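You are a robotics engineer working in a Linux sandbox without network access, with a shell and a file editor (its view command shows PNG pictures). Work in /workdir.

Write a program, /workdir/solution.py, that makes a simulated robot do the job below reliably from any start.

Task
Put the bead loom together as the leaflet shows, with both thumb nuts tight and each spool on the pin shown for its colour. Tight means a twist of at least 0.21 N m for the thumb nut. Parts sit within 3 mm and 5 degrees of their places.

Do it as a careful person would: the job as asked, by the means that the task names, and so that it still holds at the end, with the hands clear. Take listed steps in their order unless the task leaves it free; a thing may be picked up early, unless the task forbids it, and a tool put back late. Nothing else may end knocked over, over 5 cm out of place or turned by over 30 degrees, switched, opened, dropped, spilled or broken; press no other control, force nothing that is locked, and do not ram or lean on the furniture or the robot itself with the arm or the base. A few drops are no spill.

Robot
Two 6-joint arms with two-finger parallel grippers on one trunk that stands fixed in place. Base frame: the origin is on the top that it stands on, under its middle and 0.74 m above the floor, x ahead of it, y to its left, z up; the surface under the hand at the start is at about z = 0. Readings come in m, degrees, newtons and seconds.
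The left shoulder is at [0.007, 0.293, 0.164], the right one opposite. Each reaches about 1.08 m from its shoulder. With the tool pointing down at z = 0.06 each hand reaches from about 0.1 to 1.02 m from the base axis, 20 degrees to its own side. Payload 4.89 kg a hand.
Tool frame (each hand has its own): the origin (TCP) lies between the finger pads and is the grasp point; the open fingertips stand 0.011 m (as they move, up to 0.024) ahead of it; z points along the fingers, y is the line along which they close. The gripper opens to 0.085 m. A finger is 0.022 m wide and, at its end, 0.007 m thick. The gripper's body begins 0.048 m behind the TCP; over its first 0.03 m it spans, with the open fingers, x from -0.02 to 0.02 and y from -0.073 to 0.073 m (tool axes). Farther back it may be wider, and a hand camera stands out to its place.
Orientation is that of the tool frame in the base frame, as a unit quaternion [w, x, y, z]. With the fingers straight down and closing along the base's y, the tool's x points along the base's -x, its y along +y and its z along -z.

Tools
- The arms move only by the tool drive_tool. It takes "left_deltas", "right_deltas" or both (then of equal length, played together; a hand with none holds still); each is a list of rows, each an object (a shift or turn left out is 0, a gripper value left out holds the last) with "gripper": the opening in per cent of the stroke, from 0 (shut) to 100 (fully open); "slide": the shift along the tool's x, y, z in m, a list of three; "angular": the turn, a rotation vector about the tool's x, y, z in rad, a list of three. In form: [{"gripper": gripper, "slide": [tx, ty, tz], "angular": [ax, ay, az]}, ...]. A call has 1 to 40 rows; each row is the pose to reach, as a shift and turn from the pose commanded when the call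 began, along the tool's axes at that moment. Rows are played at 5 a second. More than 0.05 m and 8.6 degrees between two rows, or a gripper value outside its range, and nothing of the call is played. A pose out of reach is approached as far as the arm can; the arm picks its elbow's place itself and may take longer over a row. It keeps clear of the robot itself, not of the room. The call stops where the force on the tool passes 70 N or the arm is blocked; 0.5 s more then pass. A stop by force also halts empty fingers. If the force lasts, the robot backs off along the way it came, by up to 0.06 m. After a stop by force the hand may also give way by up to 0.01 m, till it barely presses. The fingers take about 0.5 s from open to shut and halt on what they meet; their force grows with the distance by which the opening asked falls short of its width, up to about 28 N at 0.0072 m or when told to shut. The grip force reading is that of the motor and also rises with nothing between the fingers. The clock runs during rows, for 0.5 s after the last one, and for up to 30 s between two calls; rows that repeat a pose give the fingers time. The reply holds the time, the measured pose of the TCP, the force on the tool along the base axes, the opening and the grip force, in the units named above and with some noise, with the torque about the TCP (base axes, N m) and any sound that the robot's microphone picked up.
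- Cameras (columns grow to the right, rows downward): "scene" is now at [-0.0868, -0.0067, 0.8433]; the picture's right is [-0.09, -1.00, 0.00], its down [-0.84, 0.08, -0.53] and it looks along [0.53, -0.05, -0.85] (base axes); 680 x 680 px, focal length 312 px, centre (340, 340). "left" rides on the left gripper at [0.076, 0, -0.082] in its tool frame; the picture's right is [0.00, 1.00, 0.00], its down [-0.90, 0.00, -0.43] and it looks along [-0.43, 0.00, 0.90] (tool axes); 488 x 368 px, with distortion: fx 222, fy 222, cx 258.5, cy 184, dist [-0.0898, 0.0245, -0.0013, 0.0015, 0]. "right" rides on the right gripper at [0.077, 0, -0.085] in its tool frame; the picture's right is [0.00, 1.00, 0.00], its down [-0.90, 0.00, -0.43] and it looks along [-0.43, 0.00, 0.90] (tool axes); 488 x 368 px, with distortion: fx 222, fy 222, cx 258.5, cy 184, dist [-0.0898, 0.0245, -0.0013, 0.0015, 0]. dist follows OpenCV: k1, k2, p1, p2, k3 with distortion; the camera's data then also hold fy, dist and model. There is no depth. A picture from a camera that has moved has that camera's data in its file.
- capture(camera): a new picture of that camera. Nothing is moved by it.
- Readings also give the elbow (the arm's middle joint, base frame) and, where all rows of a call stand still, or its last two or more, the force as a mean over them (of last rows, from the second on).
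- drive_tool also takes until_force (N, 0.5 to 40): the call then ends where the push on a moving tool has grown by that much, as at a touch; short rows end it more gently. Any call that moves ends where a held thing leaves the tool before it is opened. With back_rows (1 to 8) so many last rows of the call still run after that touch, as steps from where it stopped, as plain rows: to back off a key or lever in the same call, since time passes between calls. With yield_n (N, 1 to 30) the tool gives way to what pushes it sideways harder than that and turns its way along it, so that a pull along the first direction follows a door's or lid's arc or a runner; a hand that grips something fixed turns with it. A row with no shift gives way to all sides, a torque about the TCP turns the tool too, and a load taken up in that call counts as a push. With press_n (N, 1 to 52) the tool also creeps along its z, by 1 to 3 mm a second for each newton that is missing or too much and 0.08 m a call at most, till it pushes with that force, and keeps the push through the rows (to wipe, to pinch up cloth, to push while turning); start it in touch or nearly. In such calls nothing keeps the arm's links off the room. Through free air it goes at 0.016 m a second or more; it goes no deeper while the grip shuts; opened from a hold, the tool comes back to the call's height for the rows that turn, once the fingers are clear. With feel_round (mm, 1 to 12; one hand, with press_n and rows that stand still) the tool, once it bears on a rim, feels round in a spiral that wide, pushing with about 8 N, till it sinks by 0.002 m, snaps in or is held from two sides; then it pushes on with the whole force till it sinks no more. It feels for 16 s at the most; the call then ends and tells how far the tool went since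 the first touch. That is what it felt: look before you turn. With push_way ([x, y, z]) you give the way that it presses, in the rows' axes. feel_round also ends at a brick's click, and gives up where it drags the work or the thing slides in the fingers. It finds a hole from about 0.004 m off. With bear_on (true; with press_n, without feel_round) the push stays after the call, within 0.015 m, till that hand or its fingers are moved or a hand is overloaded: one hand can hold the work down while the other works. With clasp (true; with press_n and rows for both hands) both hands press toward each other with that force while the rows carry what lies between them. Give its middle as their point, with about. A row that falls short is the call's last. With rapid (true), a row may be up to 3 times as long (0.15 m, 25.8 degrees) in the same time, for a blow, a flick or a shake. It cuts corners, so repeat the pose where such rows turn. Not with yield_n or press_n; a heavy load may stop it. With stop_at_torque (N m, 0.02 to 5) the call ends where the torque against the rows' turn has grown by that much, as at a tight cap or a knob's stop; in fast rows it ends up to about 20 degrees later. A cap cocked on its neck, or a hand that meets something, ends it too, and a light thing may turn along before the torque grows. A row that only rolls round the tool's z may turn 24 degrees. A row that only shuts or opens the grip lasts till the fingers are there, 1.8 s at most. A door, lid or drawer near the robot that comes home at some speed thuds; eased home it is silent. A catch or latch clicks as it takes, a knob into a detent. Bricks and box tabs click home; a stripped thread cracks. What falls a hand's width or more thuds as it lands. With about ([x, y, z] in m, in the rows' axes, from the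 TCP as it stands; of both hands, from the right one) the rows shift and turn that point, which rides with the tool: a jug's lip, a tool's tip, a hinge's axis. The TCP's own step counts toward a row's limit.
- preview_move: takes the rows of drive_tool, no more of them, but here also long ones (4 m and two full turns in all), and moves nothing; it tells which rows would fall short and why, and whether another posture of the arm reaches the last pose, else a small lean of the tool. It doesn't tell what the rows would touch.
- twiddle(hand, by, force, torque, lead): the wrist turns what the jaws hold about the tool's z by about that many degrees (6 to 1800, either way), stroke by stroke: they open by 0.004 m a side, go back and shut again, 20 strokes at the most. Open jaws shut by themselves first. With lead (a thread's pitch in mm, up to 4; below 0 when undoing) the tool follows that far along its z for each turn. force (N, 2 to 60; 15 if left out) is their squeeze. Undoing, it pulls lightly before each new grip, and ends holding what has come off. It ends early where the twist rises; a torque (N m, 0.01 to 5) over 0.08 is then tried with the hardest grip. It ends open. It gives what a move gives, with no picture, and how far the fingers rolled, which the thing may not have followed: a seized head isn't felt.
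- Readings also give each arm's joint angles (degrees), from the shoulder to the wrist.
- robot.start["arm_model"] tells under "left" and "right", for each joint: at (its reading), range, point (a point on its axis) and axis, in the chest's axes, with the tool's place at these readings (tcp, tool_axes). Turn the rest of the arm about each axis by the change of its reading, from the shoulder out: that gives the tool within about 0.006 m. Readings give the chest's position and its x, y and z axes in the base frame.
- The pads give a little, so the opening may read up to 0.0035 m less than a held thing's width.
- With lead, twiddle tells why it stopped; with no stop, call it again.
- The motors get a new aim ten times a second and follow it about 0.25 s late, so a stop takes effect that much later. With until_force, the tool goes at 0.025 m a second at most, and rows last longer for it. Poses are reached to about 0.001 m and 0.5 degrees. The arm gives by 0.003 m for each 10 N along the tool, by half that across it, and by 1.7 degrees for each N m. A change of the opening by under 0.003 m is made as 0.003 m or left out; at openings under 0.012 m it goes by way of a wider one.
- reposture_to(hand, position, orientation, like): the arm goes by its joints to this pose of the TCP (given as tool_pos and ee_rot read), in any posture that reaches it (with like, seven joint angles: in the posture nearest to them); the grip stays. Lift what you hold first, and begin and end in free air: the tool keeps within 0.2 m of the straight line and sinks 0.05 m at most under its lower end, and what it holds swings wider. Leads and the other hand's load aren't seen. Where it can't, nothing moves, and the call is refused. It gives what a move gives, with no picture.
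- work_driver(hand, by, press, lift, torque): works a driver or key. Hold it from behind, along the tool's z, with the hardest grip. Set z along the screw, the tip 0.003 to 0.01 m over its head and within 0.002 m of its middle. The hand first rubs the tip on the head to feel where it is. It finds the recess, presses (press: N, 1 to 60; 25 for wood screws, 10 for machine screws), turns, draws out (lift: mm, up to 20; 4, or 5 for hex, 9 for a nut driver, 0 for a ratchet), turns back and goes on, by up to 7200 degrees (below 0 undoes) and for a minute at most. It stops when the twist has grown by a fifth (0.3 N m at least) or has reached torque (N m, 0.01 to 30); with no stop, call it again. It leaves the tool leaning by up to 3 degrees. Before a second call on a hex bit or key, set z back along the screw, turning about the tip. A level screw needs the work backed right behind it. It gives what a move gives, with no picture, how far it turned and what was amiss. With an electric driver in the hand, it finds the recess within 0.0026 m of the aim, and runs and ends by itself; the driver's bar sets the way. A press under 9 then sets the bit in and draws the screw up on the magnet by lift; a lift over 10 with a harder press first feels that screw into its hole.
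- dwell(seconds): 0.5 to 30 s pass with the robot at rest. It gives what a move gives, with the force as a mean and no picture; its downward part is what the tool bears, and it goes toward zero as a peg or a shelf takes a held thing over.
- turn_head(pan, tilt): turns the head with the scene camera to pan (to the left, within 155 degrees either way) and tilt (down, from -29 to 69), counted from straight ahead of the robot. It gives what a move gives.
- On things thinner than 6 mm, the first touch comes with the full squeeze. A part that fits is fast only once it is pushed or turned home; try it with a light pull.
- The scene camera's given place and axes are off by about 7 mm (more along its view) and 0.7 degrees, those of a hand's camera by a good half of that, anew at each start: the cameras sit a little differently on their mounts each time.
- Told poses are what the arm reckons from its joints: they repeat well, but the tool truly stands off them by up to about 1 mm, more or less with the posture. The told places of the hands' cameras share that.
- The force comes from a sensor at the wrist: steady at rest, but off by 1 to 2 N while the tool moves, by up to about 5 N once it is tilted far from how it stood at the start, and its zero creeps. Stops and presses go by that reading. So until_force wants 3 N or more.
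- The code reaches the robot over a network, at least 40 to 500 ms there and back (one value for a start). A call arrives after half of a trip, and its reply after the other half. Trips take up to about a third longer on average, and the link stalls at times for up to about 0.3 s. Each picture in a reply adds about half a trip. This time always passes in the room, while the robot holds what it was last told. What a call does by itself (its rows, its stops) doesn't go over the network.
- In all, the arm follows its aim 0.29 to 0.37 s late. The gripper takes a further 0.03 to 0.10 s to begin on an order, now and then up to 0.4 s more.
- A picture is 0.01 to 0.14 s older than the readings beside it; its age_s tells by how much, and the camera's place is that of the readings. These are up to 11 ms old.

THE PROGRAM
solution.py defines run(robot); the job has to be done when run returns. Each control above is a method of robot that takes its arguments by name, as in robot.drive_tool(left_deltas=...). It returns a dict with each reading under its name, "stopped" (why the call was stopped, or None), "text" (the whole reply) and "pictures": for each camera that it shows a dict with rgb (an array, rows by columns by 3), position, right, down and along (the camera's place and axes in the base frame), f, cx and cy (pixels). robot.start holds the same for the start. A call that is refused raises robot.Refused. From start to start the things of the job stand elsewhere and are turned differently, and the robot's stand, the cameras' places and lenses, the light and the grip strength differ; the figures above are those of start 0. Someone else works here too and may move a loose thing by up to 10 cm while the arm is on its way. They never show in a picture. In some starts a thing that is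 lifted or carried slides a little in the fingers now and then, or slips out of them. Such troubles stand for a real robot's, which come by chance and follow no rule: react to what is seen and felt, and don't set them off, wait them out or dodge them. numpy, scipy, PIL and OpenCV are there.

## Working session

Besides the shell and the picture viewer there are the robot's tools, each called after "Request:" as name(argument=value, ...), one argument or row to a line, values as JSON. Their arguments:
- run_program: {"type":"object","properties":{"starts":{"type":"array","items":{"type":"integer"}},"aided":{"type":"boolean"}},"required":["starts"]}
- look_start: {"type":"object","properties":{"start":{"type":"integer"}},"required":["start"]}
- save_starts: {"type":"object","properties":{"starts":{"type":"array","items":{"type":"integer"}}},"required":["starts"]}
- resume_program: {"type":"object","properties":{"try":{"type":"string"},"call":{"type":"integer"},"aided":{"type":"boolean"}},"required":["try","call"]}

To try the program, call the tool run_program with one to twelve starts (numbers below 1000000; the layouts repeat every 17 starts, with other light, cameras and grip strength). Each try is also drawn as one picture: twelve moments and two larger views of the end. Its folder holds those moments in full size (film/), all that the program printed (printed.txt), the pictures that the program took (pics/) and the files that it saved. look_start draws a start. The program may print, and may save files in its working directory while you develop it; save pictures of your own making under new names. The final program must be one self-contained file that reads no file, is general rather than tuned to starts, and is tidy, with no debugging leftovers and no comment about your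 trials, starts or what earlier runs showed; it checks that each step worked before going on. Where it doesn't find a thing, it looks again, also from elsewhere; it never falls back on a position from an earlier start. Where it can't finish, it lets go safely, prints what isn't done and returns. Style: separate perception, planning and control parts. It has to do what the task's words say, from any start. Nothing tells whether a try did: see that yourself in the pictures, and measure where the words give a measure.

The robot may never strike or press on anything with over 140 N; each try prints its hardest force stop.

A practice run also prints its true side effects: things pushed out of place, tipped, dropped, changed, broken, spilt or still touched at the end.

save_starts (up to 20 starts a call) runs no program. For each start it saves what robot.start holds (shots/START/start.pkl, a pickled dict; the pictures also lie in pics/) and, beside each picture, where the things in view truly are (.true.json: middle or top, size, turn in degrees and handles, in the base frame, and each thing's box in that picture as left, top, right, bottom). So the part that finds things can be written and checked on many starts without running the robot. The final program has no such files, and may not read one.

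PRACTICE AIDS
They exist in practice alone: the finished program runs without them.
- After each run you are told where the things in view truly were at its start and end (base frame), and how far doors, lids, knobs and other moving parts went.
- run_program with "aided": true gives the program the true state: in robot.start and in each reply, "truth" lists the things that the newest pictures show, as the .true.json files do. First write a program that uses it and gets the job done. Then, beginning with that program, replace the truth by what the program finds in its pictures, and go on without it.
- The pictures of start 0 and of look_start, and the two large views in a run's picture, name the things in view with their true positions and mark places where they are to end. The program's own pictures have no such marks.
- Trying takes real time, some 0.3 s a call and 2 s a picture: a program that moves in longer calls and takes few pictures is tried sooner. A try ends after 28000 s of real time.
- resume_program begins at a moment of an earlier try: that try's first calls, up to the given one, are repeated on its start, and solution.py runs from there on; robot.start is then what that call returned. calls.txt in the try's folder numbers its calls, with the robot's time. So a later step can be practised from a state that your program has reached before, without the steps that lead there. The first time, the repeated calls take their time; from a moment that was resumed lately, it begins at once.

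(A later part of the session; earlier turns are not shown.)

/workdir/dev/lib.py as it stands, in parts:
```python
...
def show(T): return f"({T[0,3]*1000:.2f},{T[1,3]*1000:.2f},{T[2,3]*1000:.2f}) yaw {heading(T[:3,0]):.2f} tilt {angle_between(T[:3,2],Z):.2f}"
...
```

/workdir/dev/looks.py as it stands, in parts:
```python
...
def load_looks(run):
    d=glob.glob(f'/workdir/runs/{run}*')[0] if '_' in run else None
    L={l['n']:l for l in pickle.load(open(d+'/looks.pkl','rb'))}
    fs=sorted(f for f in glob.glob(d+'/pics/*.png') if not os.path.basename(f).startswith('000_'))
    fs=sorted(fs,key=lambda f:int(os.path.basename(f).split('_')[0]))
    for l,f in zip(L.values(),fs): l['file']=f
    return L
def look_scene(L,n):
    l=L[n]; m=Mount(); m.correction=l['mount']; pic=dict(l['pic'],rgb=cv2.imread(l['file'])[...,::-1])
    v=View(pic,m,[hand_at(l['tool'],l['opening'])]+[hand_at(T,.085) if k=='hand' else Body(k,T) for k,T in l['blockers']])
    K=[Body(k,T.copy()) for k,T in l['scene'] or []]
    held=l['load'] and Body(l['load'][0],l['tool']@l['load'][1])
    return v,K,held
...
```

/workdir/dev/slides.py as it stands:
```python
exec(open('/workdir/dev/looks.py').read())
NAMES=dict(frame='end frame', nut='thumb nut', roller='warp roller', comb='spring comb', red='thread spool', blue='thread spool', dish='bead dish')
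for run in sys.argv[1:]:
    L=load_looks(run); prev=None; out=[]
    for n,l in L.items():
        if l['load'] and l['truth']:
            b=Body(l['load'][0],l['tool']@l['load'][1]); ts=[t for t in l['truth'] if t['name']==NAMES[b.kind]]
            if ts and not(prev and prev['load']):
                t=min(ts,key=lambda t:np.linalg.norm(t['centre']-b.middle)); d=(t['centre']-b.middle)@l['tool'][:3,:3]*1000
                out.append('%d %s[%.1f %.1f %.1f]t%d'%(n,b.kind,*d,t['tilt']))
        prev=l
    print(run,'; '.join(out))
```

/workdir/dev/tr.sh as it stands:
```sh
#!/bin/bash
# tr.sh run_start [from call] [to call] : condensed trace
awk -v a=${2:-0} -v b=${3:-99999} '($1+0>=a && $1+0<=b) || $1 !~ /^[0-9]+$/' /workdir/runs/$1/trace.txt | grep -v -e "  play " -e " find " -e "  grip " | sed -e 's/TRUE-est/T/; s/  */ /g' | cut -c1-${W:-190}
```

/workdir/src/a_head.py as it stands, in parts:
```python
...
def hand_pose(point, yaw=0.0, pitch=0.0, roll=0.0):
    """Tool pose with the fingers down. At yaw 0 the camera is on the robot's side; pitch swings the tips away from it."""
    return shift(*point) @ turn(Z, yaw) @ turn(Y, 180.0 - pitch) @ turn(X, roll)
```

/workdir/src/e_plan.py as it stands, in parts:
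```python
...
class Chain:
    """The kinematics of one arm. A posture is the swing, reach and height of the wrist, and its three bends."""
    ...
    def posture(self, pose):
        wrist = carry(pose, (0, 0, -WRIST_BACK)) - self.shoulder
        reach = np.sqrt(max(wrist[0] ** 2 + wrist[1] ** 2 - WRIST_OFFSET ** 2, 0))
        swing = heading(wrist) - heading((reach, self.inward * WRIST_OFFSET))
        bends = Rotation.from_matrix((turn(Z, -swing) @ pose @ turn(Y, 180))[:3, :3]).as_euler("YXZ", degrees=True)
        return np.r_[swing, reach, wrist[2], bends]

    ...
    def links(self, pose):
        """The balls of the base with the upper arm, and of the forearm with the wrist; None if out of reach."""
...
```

View /workdir/runs/014_start21/film.png

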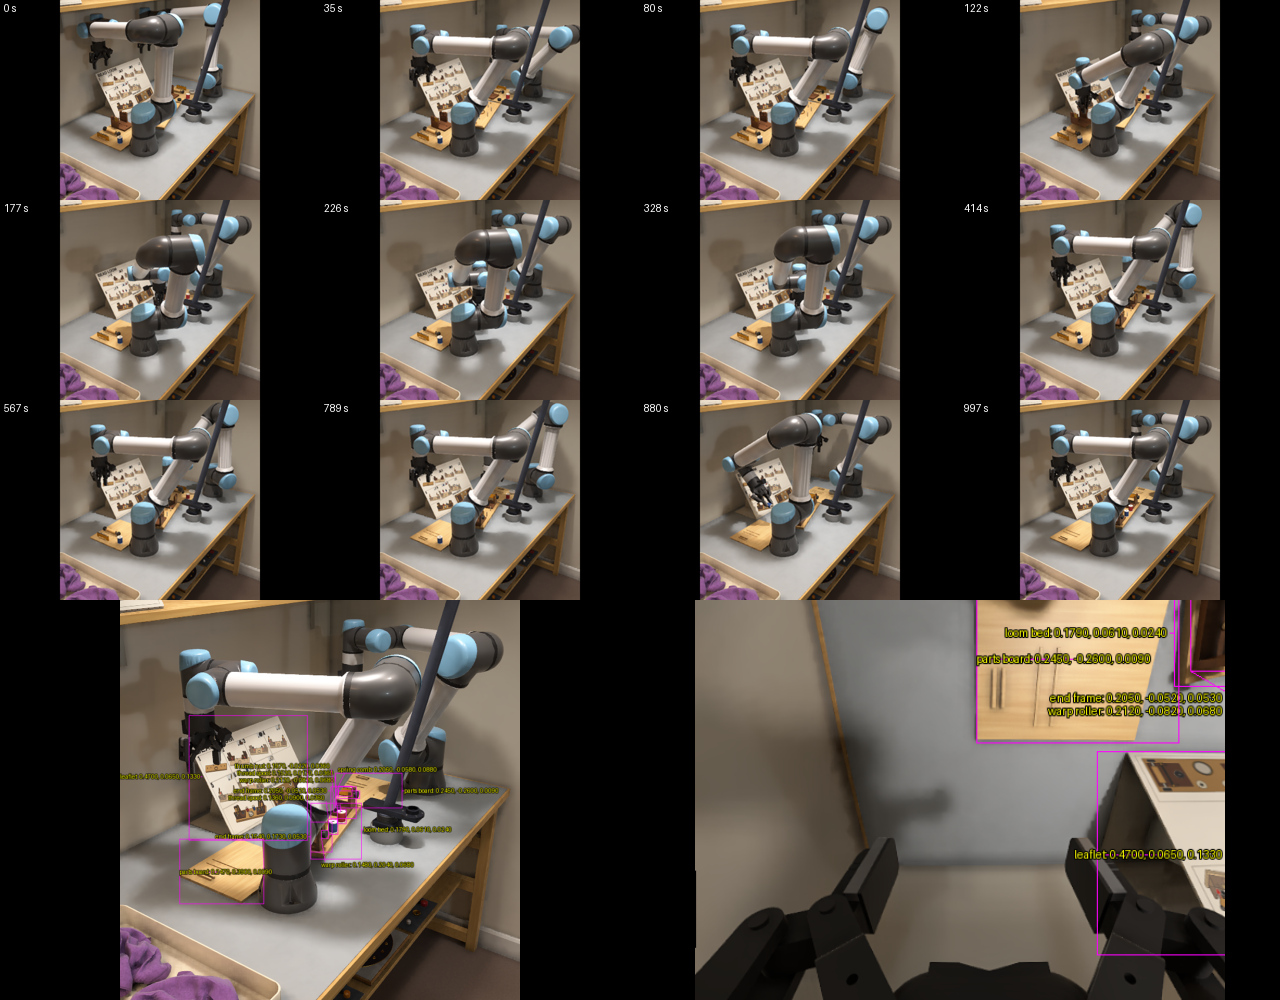

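```bash
cd /workdir; cat > /tmp/e.py <<'E'
exec(open('/workdir/dev/looks.py').read())
L=load_looks('014_start21'); ch=Chain(np.array([.06,-.42,.164]))
v,K,_=look_scene(L,358)
T0=L[358]['tool']; print(show(T0), ch.posture(T0))
for T in (T0,hand_pose((.1851,-.1909,.1588),115,1.3)):
    i,o=ch.links(T); print(ch.posture(T)); print('elbow',i[-1],'outer',o[0],o[-1], o[:,:3].min(0),o[:,:3].max(0))
for b in K: print(b.kind,show(b.pose))
E
python3 /tmp/e.py; ls runs/014_start21 runs/014_start21/film; sed -n 358,362p runs/014_start21/calls.txt
```

```text
(218.40,-88.90,196.00) yaw -75.15 tilt 169.60 [35.9922  0.3071  0.27   -3.7532  9.7071 68.5447]
[35.9922  0.3071  0.27   -3.7532  9.7071 68.5447]
elbow [-0.1528 -0.404   0.5566  0.052 ] outer [ 0.0739 -0.4012  0.492   0.04  ] [ 0.2259 -0.1168  0.3534  0.04  ] [ 0.0739 -0.4012  0.3534] [ 0.2313 -0.1168  0.492 ]
[29.0647  0.2203  0.2367 -0.0922  1.2967 85.9342]
elbow [-0.2331 -0.425   0.5013  0.052 ] outer [-0.0039 -0.4475  0.4509  0.04  ] [ 0.1866 -0.1942  0.3188  0.04  ] [-0.0039 -0.4475  0.3188] [ 0.1874 -0.1942  0.4509]
bed (177.00,65.29,0.48) yaw 105.09 tilt 0.13
board (246.78,390.38,-0.07) yaw 90.10 tilt 0.12
board (245.90,-260.23,0.07) yaw 90.04 tilt 0.04
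leaflet (374.22,65.26,0.12) yaw 0.04 tilt 0.04
red (160.76,-225.37,27.25) yaw -0.00 tilt 0.01
blue (184.27,460.77,26.87) yaw -0.00 tilt 0.00
dish (179.49,-322.21,9.07) yaw -1.72 tilt 0.00
frame (207.15,-45.73,18.67) yaw -75.01 tilt 0.06
frame (147.09,176.36,18.33) yaw 105.09 tilt 0.13
nut (154.91,147.41,28.37) yaw 105.09 tilt 0.13
nut (199.16,-16.73,28.58) yaw -74.91 tilt 0.13
roller (215.36,-76.53,68.66) yaw -74.91 tilt 0.13
roller (138.83,207.34,68.30) yaw 105.09 tilt 0.13
comb (145.34,183.21,72.33) yaw 105.09 tilt 0.13
comb (208.25,-52.60,71.90) yaw 105.06 tilt 0.31
runs/014_start21:
calls.txt
film
film.png
looks.pkl
pics
printed.txt
solution.py
trace.txt

runs/014_start21/film:
00_0s.png
01_35s.png
02_80s.png
03_122s.png
04_177s.png
05_226s.png
06_328s.png
07_414s.png
08_567s.png
09_789s.png
10_880s.png
11_997s.png
358 796.9 s capture
359 802.3 s preview_move
360 803.9 s drive_tool
361 804.2 s preview_move
362 807.3 s drive_tool
```

```bash
cd /workdir; cat > dev/raw.sh <<'E'
#!/bin/bash
awk -v a=$2 -v b=$3 '$1>=a && $1<=b' /workdir/runs/$1/trace.txt | sed -e 's/  */ /g; s/TRUE-est/T/; s/stopped in row\.\..*/STOP/' | cut -c1-${W:-200}
E
chmod +x dev/raw.sh; dev/raw.sh 014_start21 321 324; dev/raw.sh 014_start21 348 351;  dev/raw.sh 014_start21 418 421; dev/raw.sh 014_start32 343 346; echo; dev/tr.sh 014_start32 166 208
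```

```text
321 701 play l 2 {} (143.6,183.0,138.2 y-165.7 t0.1) e [-0.08 0.17 0.12] F [ 0.3 0.5 -0.8] Tz -0.03 op 5.9 
322 705 play l 29 {'until_force': 4} (144.0,182.3,124.2 y-165.8 t0.5) e [ 0.09 -0.21 0.03] F [ 0.3 1.2 -0.4] Tz -0.01 op 5.9 STOP
323 707 play l 14 {'until_force': 7} (143.8,182.6,122.3 y-165.8 t0.4) e [-0.05 0.05 -0.04] F [ 0.3 1.3 -0.9] Tz 0.00 op 5.9 STOP
323 707 lower comb at [-0.14 -0.13 12.78]
324 726 FEEL ['the left tool went since the first touch: [-0.0005, 0.0003, -0.0002]']
324 726 felt at [-0.54 -0.13 -0.22] F [-1.6 -1.1 7.3] op 5.9
348 765 play r 2 {} (208.1,-53.3,137.8 y-165.1 t0.4) e [ 0.26 -0.09 -0.01] F [-0.4 0.1 -1. ] Tz -0.01 op 5.9 
349 768 play r 28 {'until_force': 4} (207.6,-53.3,124.6 y-165.1 t0.4) e [ 0. -0.08 -0.02] F [-0.7 0.8 0.2] Tz 0.00 op 5.9 STOP
350 770 play r 15 {'until_force': 7} (207.1,-53.5,123.7 y-164.9 t0.3) e [-0.25 -0.14 0.01] F [-0.3 0.6 -1.1] Tz -0.01 op 5.9 STOP
350 770 lower comb at [-0.38 -0.35 13.94]
351 789 FEEL ['the right tool went since the first touch: [0.0011, 0.0008, -0.0002]']
351 789 felt at [ 0.72 0.75 -0.76] F [ 0.5 -0.2 4.4] op 5.9
418 947 play r 2 {} (214.7,74.5,70.1 y14.9 t29.0) e [-0.13 -0.26 -0.11] F [-0.1 1.2 0. ] Tz 0.07 op 47.5 
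419 950 play r 20 {'until_force': 4} (213.7,75.0,56.6 y14.8 t29.1) e [-0.5 -0.05 0.02] F [-0.6 1.5 0.2] Tz 0.08 op 47.3 STOP
420 952 play r 6 {'until_force': 7} (213.5,75.2,54.9 y14.8 t29.4) e [-0.35 0.07 0.03] F [-0.4 2.3 1.1] Tz 0.13 op 47.3 STOP
420 952 lower dish at [-0.99 0.11 3.21]
421 969 FEEL ['the right tool went since the first touch: [0.0004, -0.0057, -0.0029]']
421 969 felt at [-0.29 -5.49 0.21] F [3.1 3.9 3.3] op 47.3
343 619 play r 2 {} (158.7,-191.9,140.4 y-39.6 t14.9) e [-0.11 -0.36 0.4 ] F [ 0.7 0.2 -1.8] Tz -0.01 op 6.1 
344 623 play r 29 {'until_force': 4} (159.3,-190.9,128.7 y-39.7 t15.1) e [0.14 0.2 0.02] F [ 0.9 0.6 -0.1] Tz -0.02 op 6.1 STOP
345 624 play r 17 {'until_force': 7} (159.0,-190.4,128.0 y-39.7 t15.7) e [-0.08 0.35 0.04] F [ 1. 0.9 -0.2] Tz 0.00 op 6.1 STOP
345 624 lower comb at [-0.35 0.78 16.64]
346 630 FEEL it sank and bears again, or is held from two sides; the com ['the right tool went since the first touch: [-0.002, -0.001, -0.0152]']
346 630 felt at [-1.85 -1.02 1.54] F [ 0.4 0.3 -0.5] op 6.1

166 327 ## fill right thumb nut
166 327 plan nut (203.5,-318.4,9.2 y0.0 t0.0) -> (187.0,-168.6,34.0 y-129.3 t0.2) cost 2.2 g0.0 take (206.0,-314.1,38.5 y60.0 t15.0) put (182.5,-166.6,63.2 y155.7 t15.0) op 44/44 0.9s
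174 338 settle2 nut 0.86 126 [-0.24 0.39 -0.01|-0.0 -0.0 -0.0] (203.0,-318.4,9.2 y60.0 t0.0) T [-1. -0.6 -0.2] yaw 58.0 tilt 0
181 352 track True ['0.99/103', '0.87/96', '0.74/255'] bed [-1.23 0.28 0.34|0.0 -0.0 -0.1] seat [-1.70 -0.97 0.60|-0.1 -0.0 0.7] T [-1.8 -0. -0.4] yaw -130.0 tilt 0
181 352 sight nut 0.91/42 load [-6.69 -0.52 -1.82|-0.1 3.8 0.0] T [-5. 1.4 2.4] yaw 156.0 tilt 1
183 358 lower nut at [-0.14 -0.08 -0.37]
185 361 ## check right thumb nut
190 365 track True ['0.98/132', '0.90/145', '0.90/225'] bed [-0.20 -0.15 -0.02|-0.0 -0.0 -0.0] seat [-0.02 0.04 0.01|0.0 -0.1 -0.1] T [-1.8 -0.3 -0.3] yaw -130.0 tilt 0
190 365 settle2 nut 0.13 116 [0.32 -1.55 -0.00|0.0 0.0 -0.0] (186.0,-165.9,34.6 y-128.6 t0.1) T [-14. -4.1 -0.6] yaw 95.0 tilt 90
190 365 MISHAP the nut did not stay as it was set down
190 365 ## recover
199 375 settle3 frame 0.76 804 [-0.33 -0.34 0.11|-0.0 -0.0 0.7] (168.5,-189.9,18.3 y-128.7 t0.1) T [-1.5 -1.1 -0.9] yaw -129.0 tilt 0
199 375 settle3 nut 0.10 168 [0.78 0.82 0.00|0.0 0.0 -0.0] (187.7,-168.3,34.2 y-129.4 t0.1) T [-15.7 -1.7 -0.2] yaw 95.0 tilt 90
199 375 glance nut 0.11 168 (187.2,-166.7,34.2 y156.5 t0.1)
199 375 settle3 roller 0.68 62 [-1.19 -2.34 -0.00|0.0 0.0 -1.3] (334.8,-432.9,20.4 y-91.1 t0.0) T [-1.8 1.9 0.6] yaw -89.0 tilt 6
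199 375 settle3 comb 0.68 129 [0.23 -0.94 -0.08|-5.0 2.2 2.5] (338.3,-500.8,13.8 y92.2 t13.1) T [-3.8 0.6 -4.1] yaw -89.0 tilt 0
199 375 settle3 red 0.94 226 [-3.05 1.50 0.04|0.0 -0.0 0.0] (240.4,-385.1,27.2 y0.0 t0.0) T [-1.4 0.1 -0.2] yaw -22.0 tilt 0
199 375 settle3 blue 0.65 206 [0.00 0.44 -1.34|0.8 -0.0 -0.0] (248.1,88.5,13.9 y-95.4 t90.0) T [-1.1 -2.5 -0.9] yaw -6.0 tilt 90
199 375 settle3 nut 0.10 168 [0.78 0.82 0.00|0.0 0.0 -0.0] (187.7,-168.3,34.2 y-129.4 t0.1) T [-15.7 -1.7 -0.2] yaw 95.0 tilt 90
199 375 ## fill right thumb nut
199 375 plan nut (181.1,-168.4,41.7 y-175.1 t90.0) -> (187.5,-167.2,34.2 y-129.4 t0.1) None 0.3s
199 375 plan nut (181.1,-168.4,41.7 y-175.1 t90.0) -> (187.5,-167.2,34.2 y-129.4 t0.1) None 0.7s
199 375 plan nut (181.1,-168.4,41.7 y-175.1 t90.0) -> (292.0,-228.0,0.0 y0.0 t0.0) None 0.3s
199 375 plan nut (181.1,-168.4,41.7 y-175.1 t90.0) -> (292.0,-228.0,0.0 y0.0 t0.0) None 0.8s
199 375 plan nut (181.1,-168.4,41.7 y-175.1 t90.0) -> (344.0,-164.0,0.0 y0.0 t0.0) None 0.3s
199 375 plan nut (181.1,-168.4,41.7 y-175.1 t90.0) -> (344.0,-164.0,0.0 y0.0 t0.0) None 0.7s
199 375 plan nut (181.1,-168.4,41.7 y-175.1 t90.0) -> (176.0,8.0,0.0 y0.0 t0.0) None 0.3s
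199 375 plan nut (181.1,-168.4,41.7 y-175.1 t90.0) -> (176.0,8.0,0.0 y0.0 t0.0) None 0.7s
199 375 plan nut (181.1,-168.4,41.7 y-175.1 t90.0) -> (128.0,116.0,0.0 y0.0 t0.0) None 0.3s
199 375 plan nut (181.1,-168.4,41.7 y-175.1 t90.0) -> (128.0,116.0,0.0 y0.0 t0.0) None 0.7s
199 375 MISHAP the nut cannot be gripped where it lies
199 375 ## recover
208 393 settle3 frame 0.75 785 [-0.33 -0.33 0.14|0.0 -0.0 0.7] (168.4,-189.9,18.3 y-128.7 t0.1) T [-1.4 -1. -0.9] yaw -129.0 tilt 0
208 393 settle3 nut 0.08 170 [0.93 1.17 0.00|-0.0 -0.0 0.0] (187.8,-168.6,34.2 y-129.3 t0.1) T [-15.8 -1.3 -0.2] yaw 95.0 tilt 90
208 393 settle3 nut 0.79 174 [0.00 -0.28 0.08|0.2 -0.0 -0.0] (181.1,-168.7,41.7 y-175.1 t90.0) T [-1.1 -0.6 0.3] yaw 95.0 tilt 90
208 393 settle3 roller 0.69 64 [-0.57 0.25 -0.00|0.0 -0.0 0.8] (335.0,-432.4,20.4 y-90.3 t0.0) T [-2. 1.4 0.6] yaw -89.0 tilt 6
208 393 settle3 comb 0.60 90 [0.27 -1.64 -0.09|-0.9 -0.4 4.2] (340.0,-500.5,13.8 y96.5 t13.1) T [-5.2 0.4 -4.1] yaw -89.0 tilt 0
208 393 settle3 red 0.97 188 [-0.04 0.11 0.02|0.0 -0.0 0.0] (240.4,-384.9,27.2 y0.0 t0.0) T [ 6.6 470.9 -14.2] yaw -6.0 tilt 90
208 393 settle3 blue 0.59 159 [0.01 0.23 0.45|-0.7 -0.0 0.0] (247.8,88.1,13.9 y-96.1 t90.0) T [-0.8 -2.1 -0.9] yaw -6.0 tilt 90
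208 393 settle3 nut 0.08 170 [0.93 1.17 0.00|-0.0 -0.0 0.0] (187.8,-168.6,34.2 y-129.3 t0.1) T [-15.8 -1.3 -0.2] yaw 95.0 tilt 90
208 393 ## fill right thumb nut
208 393 plan nut (181.1,-168.7,41.7 y-175.1 t90.0) -> (187.5,-167.2,34.2 y-129.3 t0.1) None 0.3s
208 393 plan nut (181.1,-168.7,41.7 y-175.1 t90.0) -> (187.5,-167.2,34.2 y-129.3 t0.1) None 0.8s
208 393 plan nut (181.1,-168.7,41.7 y-175.1 t90.0) -> (292.0,-228.0,0.0 y0.0 t0.0) None 0.3s
208 393 plan nut (181.1,-168.7,41.7 y-175.1 t90.0) -> (292.0,-228.0,0.0 y0.0 t0.0) None 0.8s
208 393 plan nut (181.1,-168.7,41.7 y-175.1 t90.0) -> (344.0,-164.0,0.0 y0.0 t0.0) None 0.3s
208 393 plan nut (181.1,-168.7,41.7 y-175.1 t90.0) -> (344.0,-164.0,0.0 y0.0 t0.0) None 0.8s
208 393 plan nut (181.1,-168.7,41.7 y-175.1 t90.0) -> (176.0,8.0,0.0 y0.0 t0.0) None 0.3s
208 393 plan nut (181.1,-168.7,41.7 y-175.1 t90.0) -> (176.0,8.0,0.0 y0.0 t0.0) None 0.8s
208 393 plan nut (181.1,-168.7,41.7 y-175.1 t90.0) -> (128.0,116.0,0.0 y0.0 t0.0) None 0.3s
208 393 plan nut (181.1,-168.7,41.7 y-175.1 t90.0) -> (128.0,116.0,0.0 y0.0 t0.0) None 0.8s
208 393 MISHAP the nut cannot be gripped where it lies
208 393 ## recover
```

```bash
cd /workdir; python3 dev/slides.py 014_start21 014_start24 014_start32; dev/raw.sh 014_start24 327 332;  dev/tr.sh 014_start24 252 260; dev/tr.sh 014_start24 304 341 | grep -v "None"; dev/tr.sh 014_start24 395 429 | grep -v -e None -e settle3; dev/tr.sh 014_start24 475 579 | grep -v -e settle3 -e recover
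```

```text
014_start21 52 frame[0.1 -1.1 0.8]t1; 75 frame[0.8 0.2 1.1]t0; 97 nut[-0.1 -0.8 0.1]t1; 180 nut[0.2 -0.1 0.5]t0; 274 roller[1.5 0.2 -0.3]t7; 298 roller[-0.2 0.3 -0.2]t7; 320 comb[0.1 -0.3 0.3]t0; 347 comb[0.2 -0.1 0.4]t0; 371 red[-0.0 -0.6 0.0]t0; 394 blue[1.1 -0.5 -0.1]t1; 417 dish[0.7 0.5 0.1]t0
014_start24 52 frame[-0.2 -0.1 1.3]t1; 75 frame[-0.4 -0.4 0.2]t0; 97 nut[-0.6 0.8 -1.0]t0; 180 nut[0.5 -0.1 -0.2]t0; 273 roller[0.5 0.0 0.0]t117; 296 roller[-0.7 -0.2 -1.1]t7; 443 comb[-0.8 -0.0 -0.3]t1; 463 red[-0.4 -0.0 0.6]t3; 488 blue[-1.9 -0.2 -1.0]t8; 520 blue[0.5 0.9 0.1]t1; 560 dish[-4.7 -1.1 0.7]t40; 592 dish[0.4 0.3 0.5]t0
014_start32 53 frame[0.9 0.0 1.4]t0; 76 frame[0.8 -0.5 1.2]t0; 98 nut[1.5 -0.1 -0.9]t0; 181 nut[-1.1 -0.3 -0.3]t1; 275 roller[1.3 -0.7 -0.9]t4; 298 roller[2.3 0.0 -0.9]t7; 319 comb[1.2 0.1 -0.6]t0; 342 comb[1.8 0.2 1.1]t0; 366 red[0.5 -0.1 0.1]t0; 390 blue[1.0 0.6 0.9]t179; 415 dish[-0.9 -0.4 2.1]t0
327 647 play l 2 {} (296.3,380.8,83.8 y0.2 t0.3) e [-0.13 -0.11 0.22] F [-0.7 -0.6 0.6] Tz 0.01 op 22.0 
328 650 play l 10 {'until_force': 5} (296.1,380.8,46.4 y0.7 t0.4) e [-0.22 -0.12 0.16] F [ 0.2 -0.3 0.6] Tz 0.02 op 22.0 
329 651 grip 0 -> 5.9 F [ 0.1 -0.3 0.4] 26.1
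330 652 play l 4 {} (296.2,380.8,71.1 y0.7 t0.4) e [-0.06 -0.06 -0.07] F [-0.6 -0.5 -0.9] Tz -0.02 op 5.9 
332 656 SOUND ['heard: thud']
332 656 play l 41 {} (312.1,317.5,152.6 y-43.9 t0.1) e [ 0.29 -0.01 -0. ] F [-0.2 0.4 0.5] Tz -0.02 op 0.0 STOP
332 656 MISHAP the left arm was stopped: stopped in row 14 (left hand): the held thing left the tool; the commanded pose is now the measured one
332 656 ## recover
252 527 ## fill right roller
252 527 plan roller (321.8,-425.2,20.3 y-86.6 t0.0) -> (241.5,-184.0,68.6 y-87.4 t0.1) cost 3.6 g0.6 take (335.8,-424.3,38.6 y3.4 t0.0) put (227.6,-184.6,86.9 y-177.4 t0.1) op 28/38 2.7s
259 538 settle2 roller 0.58 272 [-0.19 -0.49 0.07|-0.0 0.0 -0.8] (321.3,-425.0,20.4 y-87.4 t0.0) T [ 0.7 0. -0.4] yaw 94.0 tilt 117
259 538 MISHAP there is no room to grip the roller that way
259 538 ## recover
259 538 ## fill right roller
259 538 plan roller (321.0,-424.9,20.4 y-87.4 t0.0) -> (241.5,-184.0,68.6 y-87.4 t0.1) cost 4.8 g3.0 take (378.0,-422.3,38.6 y-177.4 t0.0) put (298.5,-181.4,86.8 y-177.4 t0.1) op 39/39 6.5s
304 615 track True ['0.99/153', '0.83/223', '0.94/90'] bed [0.20 -0.51 -0.03|-0.0 -0.0 0.1] seat [-0.15 0.33 0.01|0.0 -0.0 -0.0] T [ 0.7 -0.7 0. ] yaw -88.0 tilt 0
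304 615 settle2 roller 0.91 299 [-0.37 -0.19 -0.04|0.0 0.0 0.1] (228.2,110.3,67.9 y92.8 t0.1) T [ 0.8 -0.3 0.1] yaw -87.0 tilt 9
304 615 ## fill left comb
304 615 plan comb (284.5,380.5,8.9 y90.0 t0.0) -> (229.0,85.6,71.9 y92.5 t0.1) cost 0.7 g0.3 take (284.5,380.5,50.3 y-0.0 t0.0) put (229.1,85.7,113.4 y-177.5 t0.1) op 22/22 0.1s
310 624 settle2 comb 0.64 292 [-0.63 0.23 -1.66|-0.3 1.7 0.2] (284.7,381.1,7.2 y-89.8 t1.7) T [ 0.2 -0.6 2.1] yaw -90.0 tilt 0
310 624 MISHAP the comb is not where it was
310 624 ## recover
320 636 settle3 roller 0.93 65 [2.83 -0.26 0.01|-0.0 0.0 0.3] (228.1,109.2,67.9 y92.6 t0.1) T [0.9 0.8 0.1] yaw -87.0 tilt 9
320 636 settle3 roller 0.00 0 [0.00 0.00 0.00|0.0 0.0 0.0] (239.8,-187.4,68.4 y-87.7 t0.1) T [ 2.2 4.4 -0.4] yaw 92.0 tilt 117
320 636 settle3 comb 0.73 461 [0.52 0.07 -0.01|0.0 -0.0 0.3] (284.5,379.9,8.9 y-89.7 t0.0) T [0.5 0.1 0.4] yaw -90.0 tilt 0
320 636 settle3 blue 0.97 284 [-0.04 -0.39 0.05|-0.0 -0.0 -0.0] (179.1,323.9,27.0 y-0.0 t0.0) T [0.9 0.1 0. ] yaw 76.0 tilt 0
320 636 ## fill left comb
320 636 plan comb (284.5,379.9,8.9 y-89.7 t0.0) -> (229.0,81.3,71.9 y92.3 t0.1) cost 1.0 g0.6 take (296.5,380.0,46.3 y0.3 t0.0) put (217.1,80.9,109.4 y-177.7 t0.1) op 22/22 0.1s
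326 645 settle2 comb 0.51 300 [-0.51 0.09 -0.03|0.0 0.0 0.3] (284.6,380.4,8.9 y-89.4 t0.0) T [ 0.4 -0.4 0.4] yaw -90.0 tilt 0
332 656 SOUND ['heard: thud']
332 656 MISHAP the left arm was stopped: stopped in row 14 (left hand): the held thing left the tool; the commanded pose is now the measured one
332 656 ## recover
341 665 glance bed 0.56 128 (233.8,-40.7,0.1 y-87.7 t0.1)
341 665 settle3 roller 0.91 214 [5.40 -0.62 0.01|-0.0 0.0 0.4] (228.4,109.3,67.9 y92.8 t0.1) T [0.6 0.7 0.1] yaw -87.0 tilt 9
341 665 settle3 roller 0.00 0 [0.00 0.00 0.00|0.0 0.0 0.0] (240.5,-189.9,68.4 y-87.6 t0.1) T [ 1.5 6.9 -0.4] yaw 92.0 tilt 117
341 665 settle3 blue 0.95 199 [-0.37 0.36 0.03|0.0 -0.0 0.0] (178.7,324.3,27.0 y-0.0 t0.0) T [ 1.3 -0.3 -0. ] yaw 76.0 tilt 0
341 665 ## fill left comb
341 665 MISHAP the comb cannot be gripped where it lies
341 665 ## recover
395 747 glance bed 0.43 40 (232.4,-40.5,0.1 y-88.3 t0.1)
395 747 ## fill right comb
395 747 plan comb (286.3,-449.9,8.9 y90.2 t0.0) -> (235.5,-162.5,72.3 y-88.4 t0.1) cost 0.6 g0.3 take (286.3,-449.9,50.3 y0.2 t0.0) put (235.6,-162.5,113.8 y-178.4 t0.1) op 22/22 0.0s
403 758 settle2 comb 0.56 258 [0.82 -0.04 0.02|0.0 0.0 -0.3] (286.3,-450.7,8.9 y-90.1 t0.0) T [-0.3 0.7 0.4] yaw -90.0 tilt 0
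403 758 MISHAP the comb is not where it was
403 758 ## recover
413 769 ## fill right comb
413 769 plan comb (286.3,-449.0,8.9 y-89.2 t0.0) -> (239.0,-154.7,72.3 y-87.3 t0.1) cost 0.9 g0.6 take (298.3,-448.8,46.3 y0.8 t0.0) put (227.0,-155.2,109.8 y-177.3 t0.1) op 22/22 0.1s
419 780 settle2 comb 0.53 265 [1.81 -0.56 0.01|0.0 0.0 -0.0] (285.8,-450.8,8.9 y-89.2 t0.0) T [0.2 0.8 0.4] yaw -90.0 tilt 0
419 780 MISHAP the comb is not where it was
419 780 ## recover
429 790 ## fill right comb
429 790 plan comb (286.1,-449.0,8.9 y-89.2 t0.0) -> (239.1,-154.8,72.3 y-87.0 t0.1) cost 1.4 g0.3 take (292.1,-449.0,49.5 y-179.2 t15.0) put (233.1,-155.0,113.0 y3.0 t14.9) op 22/22 0.2s
475 884 track True ['0.99/93', '0.64/212', '0.63/48'] bed [1.26 -0.17 0.14|-0.0 0.0 0.3] seat [1.08 -0.36 0.14|-0.0 0.0 0.3] T [-0.5 -1. -0.4] yaw -88.0 tilt 0
475 884 settle2 red 0.82 231 [-0.50 0.33 0.12|-0.0 0.0 -0.0] (270.2,4.1,36.6 y-87.6 t0.1) T [-0.2 -1.1 -0.6] yaw 86.0 tilt 0
475 884 ## fill blue spool
475 884 plan blue (179.3,324.2,27.4 y-0.0 t0.0) -> (273.1,-72.4,36.5 y-87.6 t0.1) cost 3.6 g0.3 take (186.0,317.4,43.8 y-45.0 t30.0) put (266.2,-66.0,52.9 y137.5 t29.9) op 43/43 5.0s
480 897 settle1 blue 0.84 87 [-0.87 -0.77 -1.37|0.3 8.0 -1.9] (180.5,324.1,26.0 y133.1 t8.0) T [-0.5 -0.1 1. ] yaw 76.0 tilt 0
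488 916 MISHAP the blue lies oddly in the fingers
488 916 sight blue 0.24/99 load [0.00 0.00 0.00|0.0 0.0 0.0] T [ 0.7 -0.9 1.8] yaw -100.0 tilt 8
488 916 ## lay_aside
491 921 sight blue 0.76/89 load [0.94 -0.80 1.32|0.2 -10.8 -0.1] T [ 1.3 0.4 -0.6] yaw -171.0 tilt 8
493 926 lower blue at [0.27 0.11 0.44]
505 940 ## fill blue spool
505 940 plan blue (120.8,-138.5,18.5 y-105.1 t0.1) -> (271.8,-71.7,36.4 y-87.5 t0.1) cost 0.0 g0.0 take (120.8,-138.5,30.5 y-105.1 t0.1) put (271.9,-71.7,48.4 y-87.5 t0.1) op 43/43 0.0s
513 952 settle2 blue 0.79 202 [-0.56 -1.09 -0.03|0.0 0.0 -0.1] (122.0,-138.2,18.5 y-105.1 t0.1) T [-0. -0.8 -0.5] yaw -171.0 tilt 0
520 964 track True ['0.90/93', '0.67/50', '0.64/211'] bed [-1.49 1.42 -0.06|0.0 -0.0 -0.1] seat [-1.42 1.33 -0.04|0.0 -0.0 -0.1] T [-0.6 -3.2 -0.3] yaw -88.0 tilt 0
520 964 sight blue 0.69/73 load [0.33 0.07 0.37|0.0 2.6 0.0] T [-0.8 -0.2 0.3] yaw -154.0 tilt 1
523 970 lower blue at [-0. -0.88 29. ]
524 977 FEEL it sank and bears again, or is held from two sides; the com ['the right tool went since the first touch: [0.0003, -0.0014, -0.0292]']
524 977 felt at [ 0.4 -1.88 -0.2 ] F [0.7 0.7 1.7] op 26.2
525 977 track True ['0.85/58', '1.00/4', '0.59/87'] bed [0.57 -0.07 0.09|-0.0 -0.0 -0.0] seat [0.59 -0.08 0.09|-0.0 -0.0 -0.0] T [-0.5 -1.7 -0.4] yaw -88.0 tilt 0
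525 977 sight blue 0.73/80 load [-1.44 -0.22 -0.45|-0.1 -2.2 -0.0] T [-0.6 -2.2 -0.6] yaw -154.0 tilt 0
527 980 ## check blue spool
532 985 track True ['0.95/113', '0.59/68', '0.55/129'] bed [0.94 -0.02 0.11|0.0 0.0 0.1] seat [0.90 0.02 0.11|0.0 0.0 0.1] T [-0.5 -0.7 -0.5] yaw -88.0 tilt 0
532 985 settle2 blue 0.93 201 [0.30 0.41 0.06|0.0 -0.0 0.0] (273.5,-72.0,36.6 y-87.6 t0.1) T [-0.5 -1. -0.6] yaw -154.0 tilt 0
532 985 ## fill bead dish
532 985 plan dish (179.7,-421.3,9.1 y1.3 t0.0) -> (211.1,-36.3,18.7 y-87.6 t0.1) None 3.3s
532 985 plan dish (179.7,-421.3,9.1 y1.3 t0.0) -> (211.1,-36.3,18.7 y-87.6 t0.1) None 5.1s
532 985 plan dish (179.7,-421.3,9.1 y1.3 t0.0) -> (120.0,-180.0,0.0 y0.0 t0.0) cost 14.0 g0.0 take (194.9,-421.0,34.4 y1.3 t45.0) put (105.3,-176.1,25.3 y165.0 t45.0) op 64/64 2.9s
535 1003 settle1 dish 0.94 25 [-4.16 -1.12 0.01|-0.0 -0.0 0.0] (175.6,-422.5,9.2 y1.3 t0.0) T [ 4.4 -0.5 -0.2] yaw -90.0 tilt 0
535 1003 MISHAP the dish is not where it was
535 1003 settle0 roller 0.00 0 [0.00 0.00 0.00|0.0 0.0 0.0] (229.5,111.6,68.6 y92.4 t0.1) T [-0.5 -1.6 -0.6] yaw -87.0 tilt 9
535 1003 settle0 roller 0.00 0 [0.00 0.00 0.00|0.0 0.0 0.0] (241.7,-182.2,68.6 y-87.6 t0.1) T [ 0.3 0.2 -0.6] yaw 92.0 tilt 117
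535 1003 settle0 comb 0.00 0 [0.00 0.00 0.00|0.0 0.0 0.0] (240.7,-157.2,72.6 y-87.6 t0.1) T [-0.7 -0.8 -0.3] yaw 92.0 tilt 0
535 1003 settle0 red 0.00 0 [0.00 0.00 0.00|0.0 0.0 0.0] (269.9,4.2,36.6 y-87.6 t0.1) T [ 0.1 -1.2 -0.6] yaw 86.0 tilt 0
535 1003 settle0 blue 0.00 0 [0.00 0.00 0.00|0.0 0.0 0.0] (273.1,-71.8,36.6 y-87.6 t0.1) T [-0.1 -1.2 -0.6] yaw -154.0 tilt 0
535 1003 ## fill bead dish
535 1003 plan dish (179.7,-421.3,9.1 y1.3 t0.0) -> (211.1,-36.3,18.7 y-87.6 t0.1) None 3.2s
535 1003 plan dish (179.7,-421.3,9.1 y1.3 t0.0) -> (211.1,-36.3,18.7 y-87.6 t0.1) None 5.6s
535 1003 plan dish (179.7,-421.3,9.1 y1.3 t0.0) -> (120.0,-180.0,0.0 y0.0 t0.0) cost 17.0 g0.0 take (194.9,-421.0,34.4 y1.3 t45.0) put (105.3,-176.1,25.3 y165.0 t45.0) op 64/64 3.3s
538 1018 settle1 dish 0.96 24 [-4.78 -0.96 0.00|0.0 -0.0 0.0] (174.9,-422.4,9.1 y1.3 t0.0) T [ 5.1 -0.6 -0.1] yaw -90.0 tilt 0
538 1018 MISHAP the dish is not where it was
538 1018 settle0 roller 0.00 0 [0.00 0.00 0.00|0.0 0.0 0.0] (229.5,111.6,68.6 y92.4 t0.1) T [-0.5 -1.6 -0.6] yaw -87.0 tilt 9
538 1018 settle0 roller 0.00 0 [0.00 0.00 0.00|0.0 0.0 0.0] (241.7,-182.2,68.6 y-87.6 t0.1) T [ 0.3 0.2 -0.6] yaw 92.0 tilt 117
538 1018 settle0 comb 0.00 0 [0.00 0.00 0.00|0.0 0.0 0.0] (240.7,-157.2,72.6 y-87.6 t0.1) T [-0.7 -0.8 -0.3] yaw 92.0 tilt 0
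538 1018 settle0 red 0.00 0 [0.00 0.00 0.00|0.0 0.0 0.0] (269.9,4.2,36.6 y-87.6 t0.1) T [ 0.1 -1.2 -0.6] yaw 86.0 tilt 0
538 1018 settle0 blue 0.00 0 [0.00 0.00 0.00|0.0 0.0 0.0] (273.1,-71.8,36.6 y-87.6 t0.1) T [-0.1 -1.2 -0.6] yaw -154.0 tilt 0
538 1018 ## fill bead dish
538 1018 plan dish (179.7,-421.3,9.1 y1.3 t0.0) -> (211.1,-36.3,18.7 y-87.6 t0.1) None 3.5s
538 1018 plan dish (179.7,-421.3,9.1 y1.3 t0.0) -> (211.1,-36.3,18.7 y-87.6 t0.1) None 5.8s
538 1018 plan dish (179.7,-421.3,9.1 y1.3 t0.0) -> (120.0,-180.0,0.0 y0.0 t0.0) cost 20.0 g0.0 take (194.9,-421.0,34.4 y1.3 t45.0) put (105.3,-176.1,25.3 y165.0 t45.0) op 64/64 3.5s
541 1034 settle1 dish 0.88 25 [-3.98 -1.13 0.01|-0.0 -0.0 0.0] (175.7,-422.5,9.2 y1.3 t0.0) T [ 4.3 -0.5 -0.2] yaw -90.0 tilt 0
541 1034 MISHAP the dish is not where it was
541 1034 settle0 roller 0.00 0 [0.00 0.00 0.00|0.0 0.0 0.0] (229.5,111.6,68.6 y92.4 t0.1) T [-0.5 -1.6 -0.6] yaw -87.0 tilt 9
541 1034 settle0 roller 0.00 0 [0.00 0.00 0.00|0.0 0.0 0.0] (241.7,-182.2,68.6 y-87.6 t0.1) T [ 0.3 0.2 -0.6] yaw 92.0 tilt 117
541 1034 settle0 comb 0.00 0 [0.00 0.00 0.00|0.0 0.0 0.0] (240.7,-157.2,72.6 y-87.6 t0.1) T [-0.7 -0.8 -0.3] yaw 92.0 tilt 0
541 1034 settle0 red 0.00 0 [0.00 0.00 0.00|0.0 0.0 0.0] (269.9,4.2,36.6 y-87.6 t0.1) T [ 0.1 -1.2 -0.6] yaw 86.0 tilt 0
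541 1034 settle0 blue 0.00 0 [0.00 0.00 0.00|0.0 0.0 0.0] (273.1,-71.8,36.6 y-87.6 t0.1) T [-0.1 -1.2 -0.6] yaw -154.0 tilt 0
541 1034 ## fill bead dish
541 1034 plan dish (179.7,-421.3,9.1 y1.3 t0.0) -> (211.1,-36.3,18.7 y-87.6 t0.1) None 3.1s
541 1034 plan dish (179.7,-421.3,9.1 y1.3 t0.0) -> (211.1,-36.3,18.7 y-87.6 t0.1) None 5.1s
541 1034 plan dish (179.7,-421.3,9.1 y1.3 t0.0) -> (120.0,-180.0,0.0 y0.0 t0.0) cost 23.0 g0.0 take (194.9,-421.0,34.4 y1.3 t45.0) put (105.3,-176.1,25.3 y165.0 t45.0) op 64/64 3.2s
544 1048 settle1 dish 0.96 25 [-4.38 -1.32 0.01|0.0 -0.0 0.0] (175.3,-422.7,9.1 y1.3 t0.0) T [ 4.7 -0.3 -0.1] yaw -90.0 tilt 0
544 1048 MISHAP the dish is not where it was
544 1048 settle0 roller 0.00 0 [0.00 0.00 0.00|0.0 0.0 0.0] (229.5,111.6,68.6 y92.4 t0.1) T [-0.5 -1.6 -0.6] yaw -87.0 tilt 9
544 1048 settle0 roller 0.00 0 [0.00 0.00 0.00|0.0 0.0 0.0] (241.7,-182.2,68.6 y-87.6 t0.1) T [ 0.3 0.2 -0.6] yaw 92.0 tilt 117
544 1048 settle0 comb 0.00 0 [0.00 0.00 0.00|0.0 0.0 0.0] (240.7,-157.2,72.6 y-87.6 t0.1) T [-0.7 -0.8 -0.3] yaw 92.0 tilt 0
544 1048 settle0 red 0.00 0 [0.00 0.00 0.00|0.0 0.0 0.0] (269.9,4.2,36.6 y-87.6 t0.1) T [ 0.1 -1.2 -0.6] yaw 86.0 tilt 0
544 1048 settle0 blue 0.00 0 [0.00 0.00 0.00|0.0 0.0 0.0] (273.1,-71.8,36.6 y-87.6 t0.1) T [-0.1 -1.2 -0.6] yaw -154.0 tilt 0
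544 1048 ## fill bead dish
544 1048 plan dish (179.7,-421.3,9.1 y1.3 t0.0) -> (211.1,-36.3,18.7 y-87.6 t0.1) None 3.3s
544 1048 plan dish (179.7,-421.3,9.1 y1.3 t0.0) -> (211.1,-36.3,18.7 y-87.6 t0.1) None 5.5s
544 1048 plan dish (179.7,-421.3,9.1 y1.3 t0.0) -> (120.0,-180.0,0.0 y0.0 t0.0) None 3.2s
544 1048 plan dish (179.7,-421.3,9.1 y1.3 t0.0) -> (120.0,-180.0,0.0 y0.0 t0.0) None 5.5s
544 1048 plan dish (179.7,-421.3,9.1 y1.3 t0.0) -> (96.0,-260.0,0.0 y0.0 t0.0) cost 20.4 g0.7 take (199.2,-420.9,38.6 y1.3 t45.0) put (82.2,-246.2,29.5 y135.0 t45.0) op 64/64 2.9s
547 1071 settle1 dish 0.93 28 [-3.76 -0.85 0.00|0.0 -0.0 0.0] (175.9,-422.2,9.1 y1.3 t0.0) T [ 4.1 -0.8 -0.1] yaw -90.0 tilt 0
547 1071 MISHAP the dish is not where it was
547 1071 settle0 roller 0.00 0 [0.00 0.00 0.00|0.0 0.0 0.0] (229.5,111.6,68.6 y92.4 t0.1) T [-0.5 -1.6 -0.6] yaw -87.0 tilt 9
547 1071 settle0 roller 0.00 0 [0.00 0.00 0.00|0.0 0.0 0.0] (241.7,-182.2,68.6 y-87.6 t0.1) T [ 0.3 0.2 -0.6] yaw 92.0 tilt 117
547 1071 settle0 comb 0.00 0 [0.00 0.00 0.00|0.0 0.0 0.0] (240.7,-157.2,72.6 y-87.6 t0.1) T [-0.7 -0.8 -0.3] yaw 92.0 tilt 0
547 1071 settle0 red 0.00 0 [0.00 0.00 0.00|0.0 0.0 0.0] (269.9,4.2,36.6 y-87.6 t0.1) T [ 0.1 -1.2 -0.6] yaw 86.0 tilt 0
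547 1071 settle0 blue 0.00 0 [0.00 0.00 0.00|0.0 0.0 0.0] (273.1,-71.8,36.6 y-87.6 t0.1) T [-0.1 -1.2 -0.6] yaw -154.0 tilt 0
547 1071 ## fill bead dish
547 1071 plan dish (179.7,-421.3,9.1 y1.3 t0.0) -> (211.1,-36.3,18.7 y-87.6 t0.1) None 3.3s
547 1071 plan dish (179.7,-421.3,9.1 y1.3 t0.0) -> (211.1,-36.3,18.7 y-87.6 t0.1) None 5.7s
547 1071 plan dish (179.7,-421.3,9.1 y1.3 t0.0) -> (120.0,-180.0,0.0 y0.0 t0.0) None 2.9s
547 1071 plan dish (179.7,-421.3,9.1 y1.3 t0.0) -> (120.0,-180.0,0.0 y0.0 t0.0) None 5.4s
547 1071 plan dish (179.7,-421.3,9.1 y1.3 t0.0) -> (96.0,-260.0,0.0 y0.0 t0.0) cost 23.4 g0.7 take (199.2,-420.9,38.6 y1.3 t45.0) put (82.2,-246.2,29.5 y135.0 t45.0) op 64/64 3.0s
550 1094 settle1 dish 0.93 28 [-3.71 -0.96 0.00|0.0 -0.0 0.0] (176.0,-422.3,9.1 y1.3 t0.0) T [ 4. -0.7 -0.1] yaw -90.0 tilt 0
550 1094 MISHAP the dish is not where it was
550 1094 settle0 roller 0.00 0 [0.00 0.00 0.00|0.0 0.0 0.0] (229.5,111.6,68.6 y92.4 t0.1) T [-0.5 -1.6 -0.6] yaw -87.0 tilt 9
550 1094 settle0 roller 0.00 0 [0.00 0.00 0.00|0.0 0.0 0.0] (241.7,-182.2,68.6 y-87.6 t0.1) T [ 0.3 0.2 -0.6] yaw 92.0 tilt 117
550 1094 settle0 comb 0.00 0 [0.00 0.00 0.00|0.0 0.0 0.0] (240.7,-157.2,72.6 y-87.6 t0.1) T [-0.7 -0.8 -0.3] yaw 92.0 tilt 0
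550 1094 settle0 red 0.00 0 [0.00 0.00 0.00|0.0 0.0 0.0] (269.9,4.2,36.6 y-87.6 t0.1) T [ 0.1 -1.2 -0.6] yaw 86.0 tilt 0
550 1094 settle0 blue 0.00 0 [0.00 0.00 0.00|0.0 0.0 0.0] (273.1,-71.8,36.6 y-87.6 t0.1) T [-0.1 -1.2 -0.6] yaw -154.0 tilt 0
550 1094 ## fill bead dish
550 1094 plan dish (179.7,-421.3,9.1 y1.3 t0.0) -> (211.1,-36.3,18.7 y-87.6 t0.1) None 2.6s
550 1094 plan dish (179.7,-421.3,9.1 y1.3 t0.0) -> (211.1,-36.3,18.7 y-87.6 t0.1) None 5.3s
550 1094 plan dish (179.7,-421.3,9.1 y1.3 t0.0) -> (120.0,-180.0,0.0 y0.0 t0.0) None 2.8s
550 1094 plan dish (179.7,-421.3,9.1 y1.3 t0.0) -> (120.0,-180.0,0.0 y0.0 t0.0) None 5.5s
550 1094 plan dish (179.7,-421.3,9.1 y1.3 t0.0) -> (96.0,-260.0,0.0 y0.0 t0.0) None 2.6s
550 1094 plan dish (179.7,-421.3,9.1 y1.3 t0.0) -> (96.0,-260.0,0.0 y0.0 t0.0) None 5.5s
550 1094 plan dish (179.7,-421.3,9.1 y1.3 t0.0) -> (128.0,-100.0,0.0 y0.0 t0.0) None 2.7s
550 1094 plan dish (179.7,-421.3,9.1 y1.3 t0.0) -> (128.0,-100.0,0.0 y0.0 t0.0) None 5.5s
550 1094 plan dish (179.7,-421.3,9.1 y1.3 t0.0) -> (340.0,-200.0,0.0 y0.0 t0.0) cost 13.3 g0.7 take (203.6,-420.8,32.9 y-178.7 t60.0) put (340.0,-223.9,23.8 y90.0 t60.0) op 64/54 2.5s
553 1130 settle1 dish 0.87 216 [0.46 -1.44 0.00|0.0 -0.0 0.1] (180.2,-422.7,9.1 y1.3 t0.0) T [-0.2 -0.3 -0.1] yaw -90.0 tilt 0
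560 1143 MISHAP the dish lies oddly in the fingers
560 1143 sight dish 0.21/188 load [0.00 0.00 0.00|0.0 0.0 0.0] T [-1.1 -1.7 -4.4] yaw 180.0 tilt 40
560 1143 ## lay_aside
563 1147 MISHAP the dish lies oddly in the fingers
563 1147 sight dish 0.18/188 load [0.00 0.00 0.00|0.0 0.0 0.0] T [-1. -2.1 -4.2] yaw 180.0 tilt 39
563 1147 ## lay_aside
566 1151 MISHAP the dish lies oddly in the fingers
566 1151 sight dish 0.22/188 load [0.00 0.00 0.00|0.0 0.0 0.0] T [-0.3 -2.1 -4.1] yaw 179.0 tilt 39
579 1166 glance dish 0.33 486 (340.2,-200.0,15.6 y-90.0 t0.2)
579 1166 ## fill bead dish
579 1166 plan dish (339.6,-206.5,0.1 y-1.5 t0.0) -> (210.0,-36.3,18.6 y-87.5 t0.0) cost 0.4 g0.0 take (339.6,-206.5,31.7 y118.5 t0.0) put (210.0,-36.3,50.2 y-87.5 t0.0) op 64/64 0.2s
```

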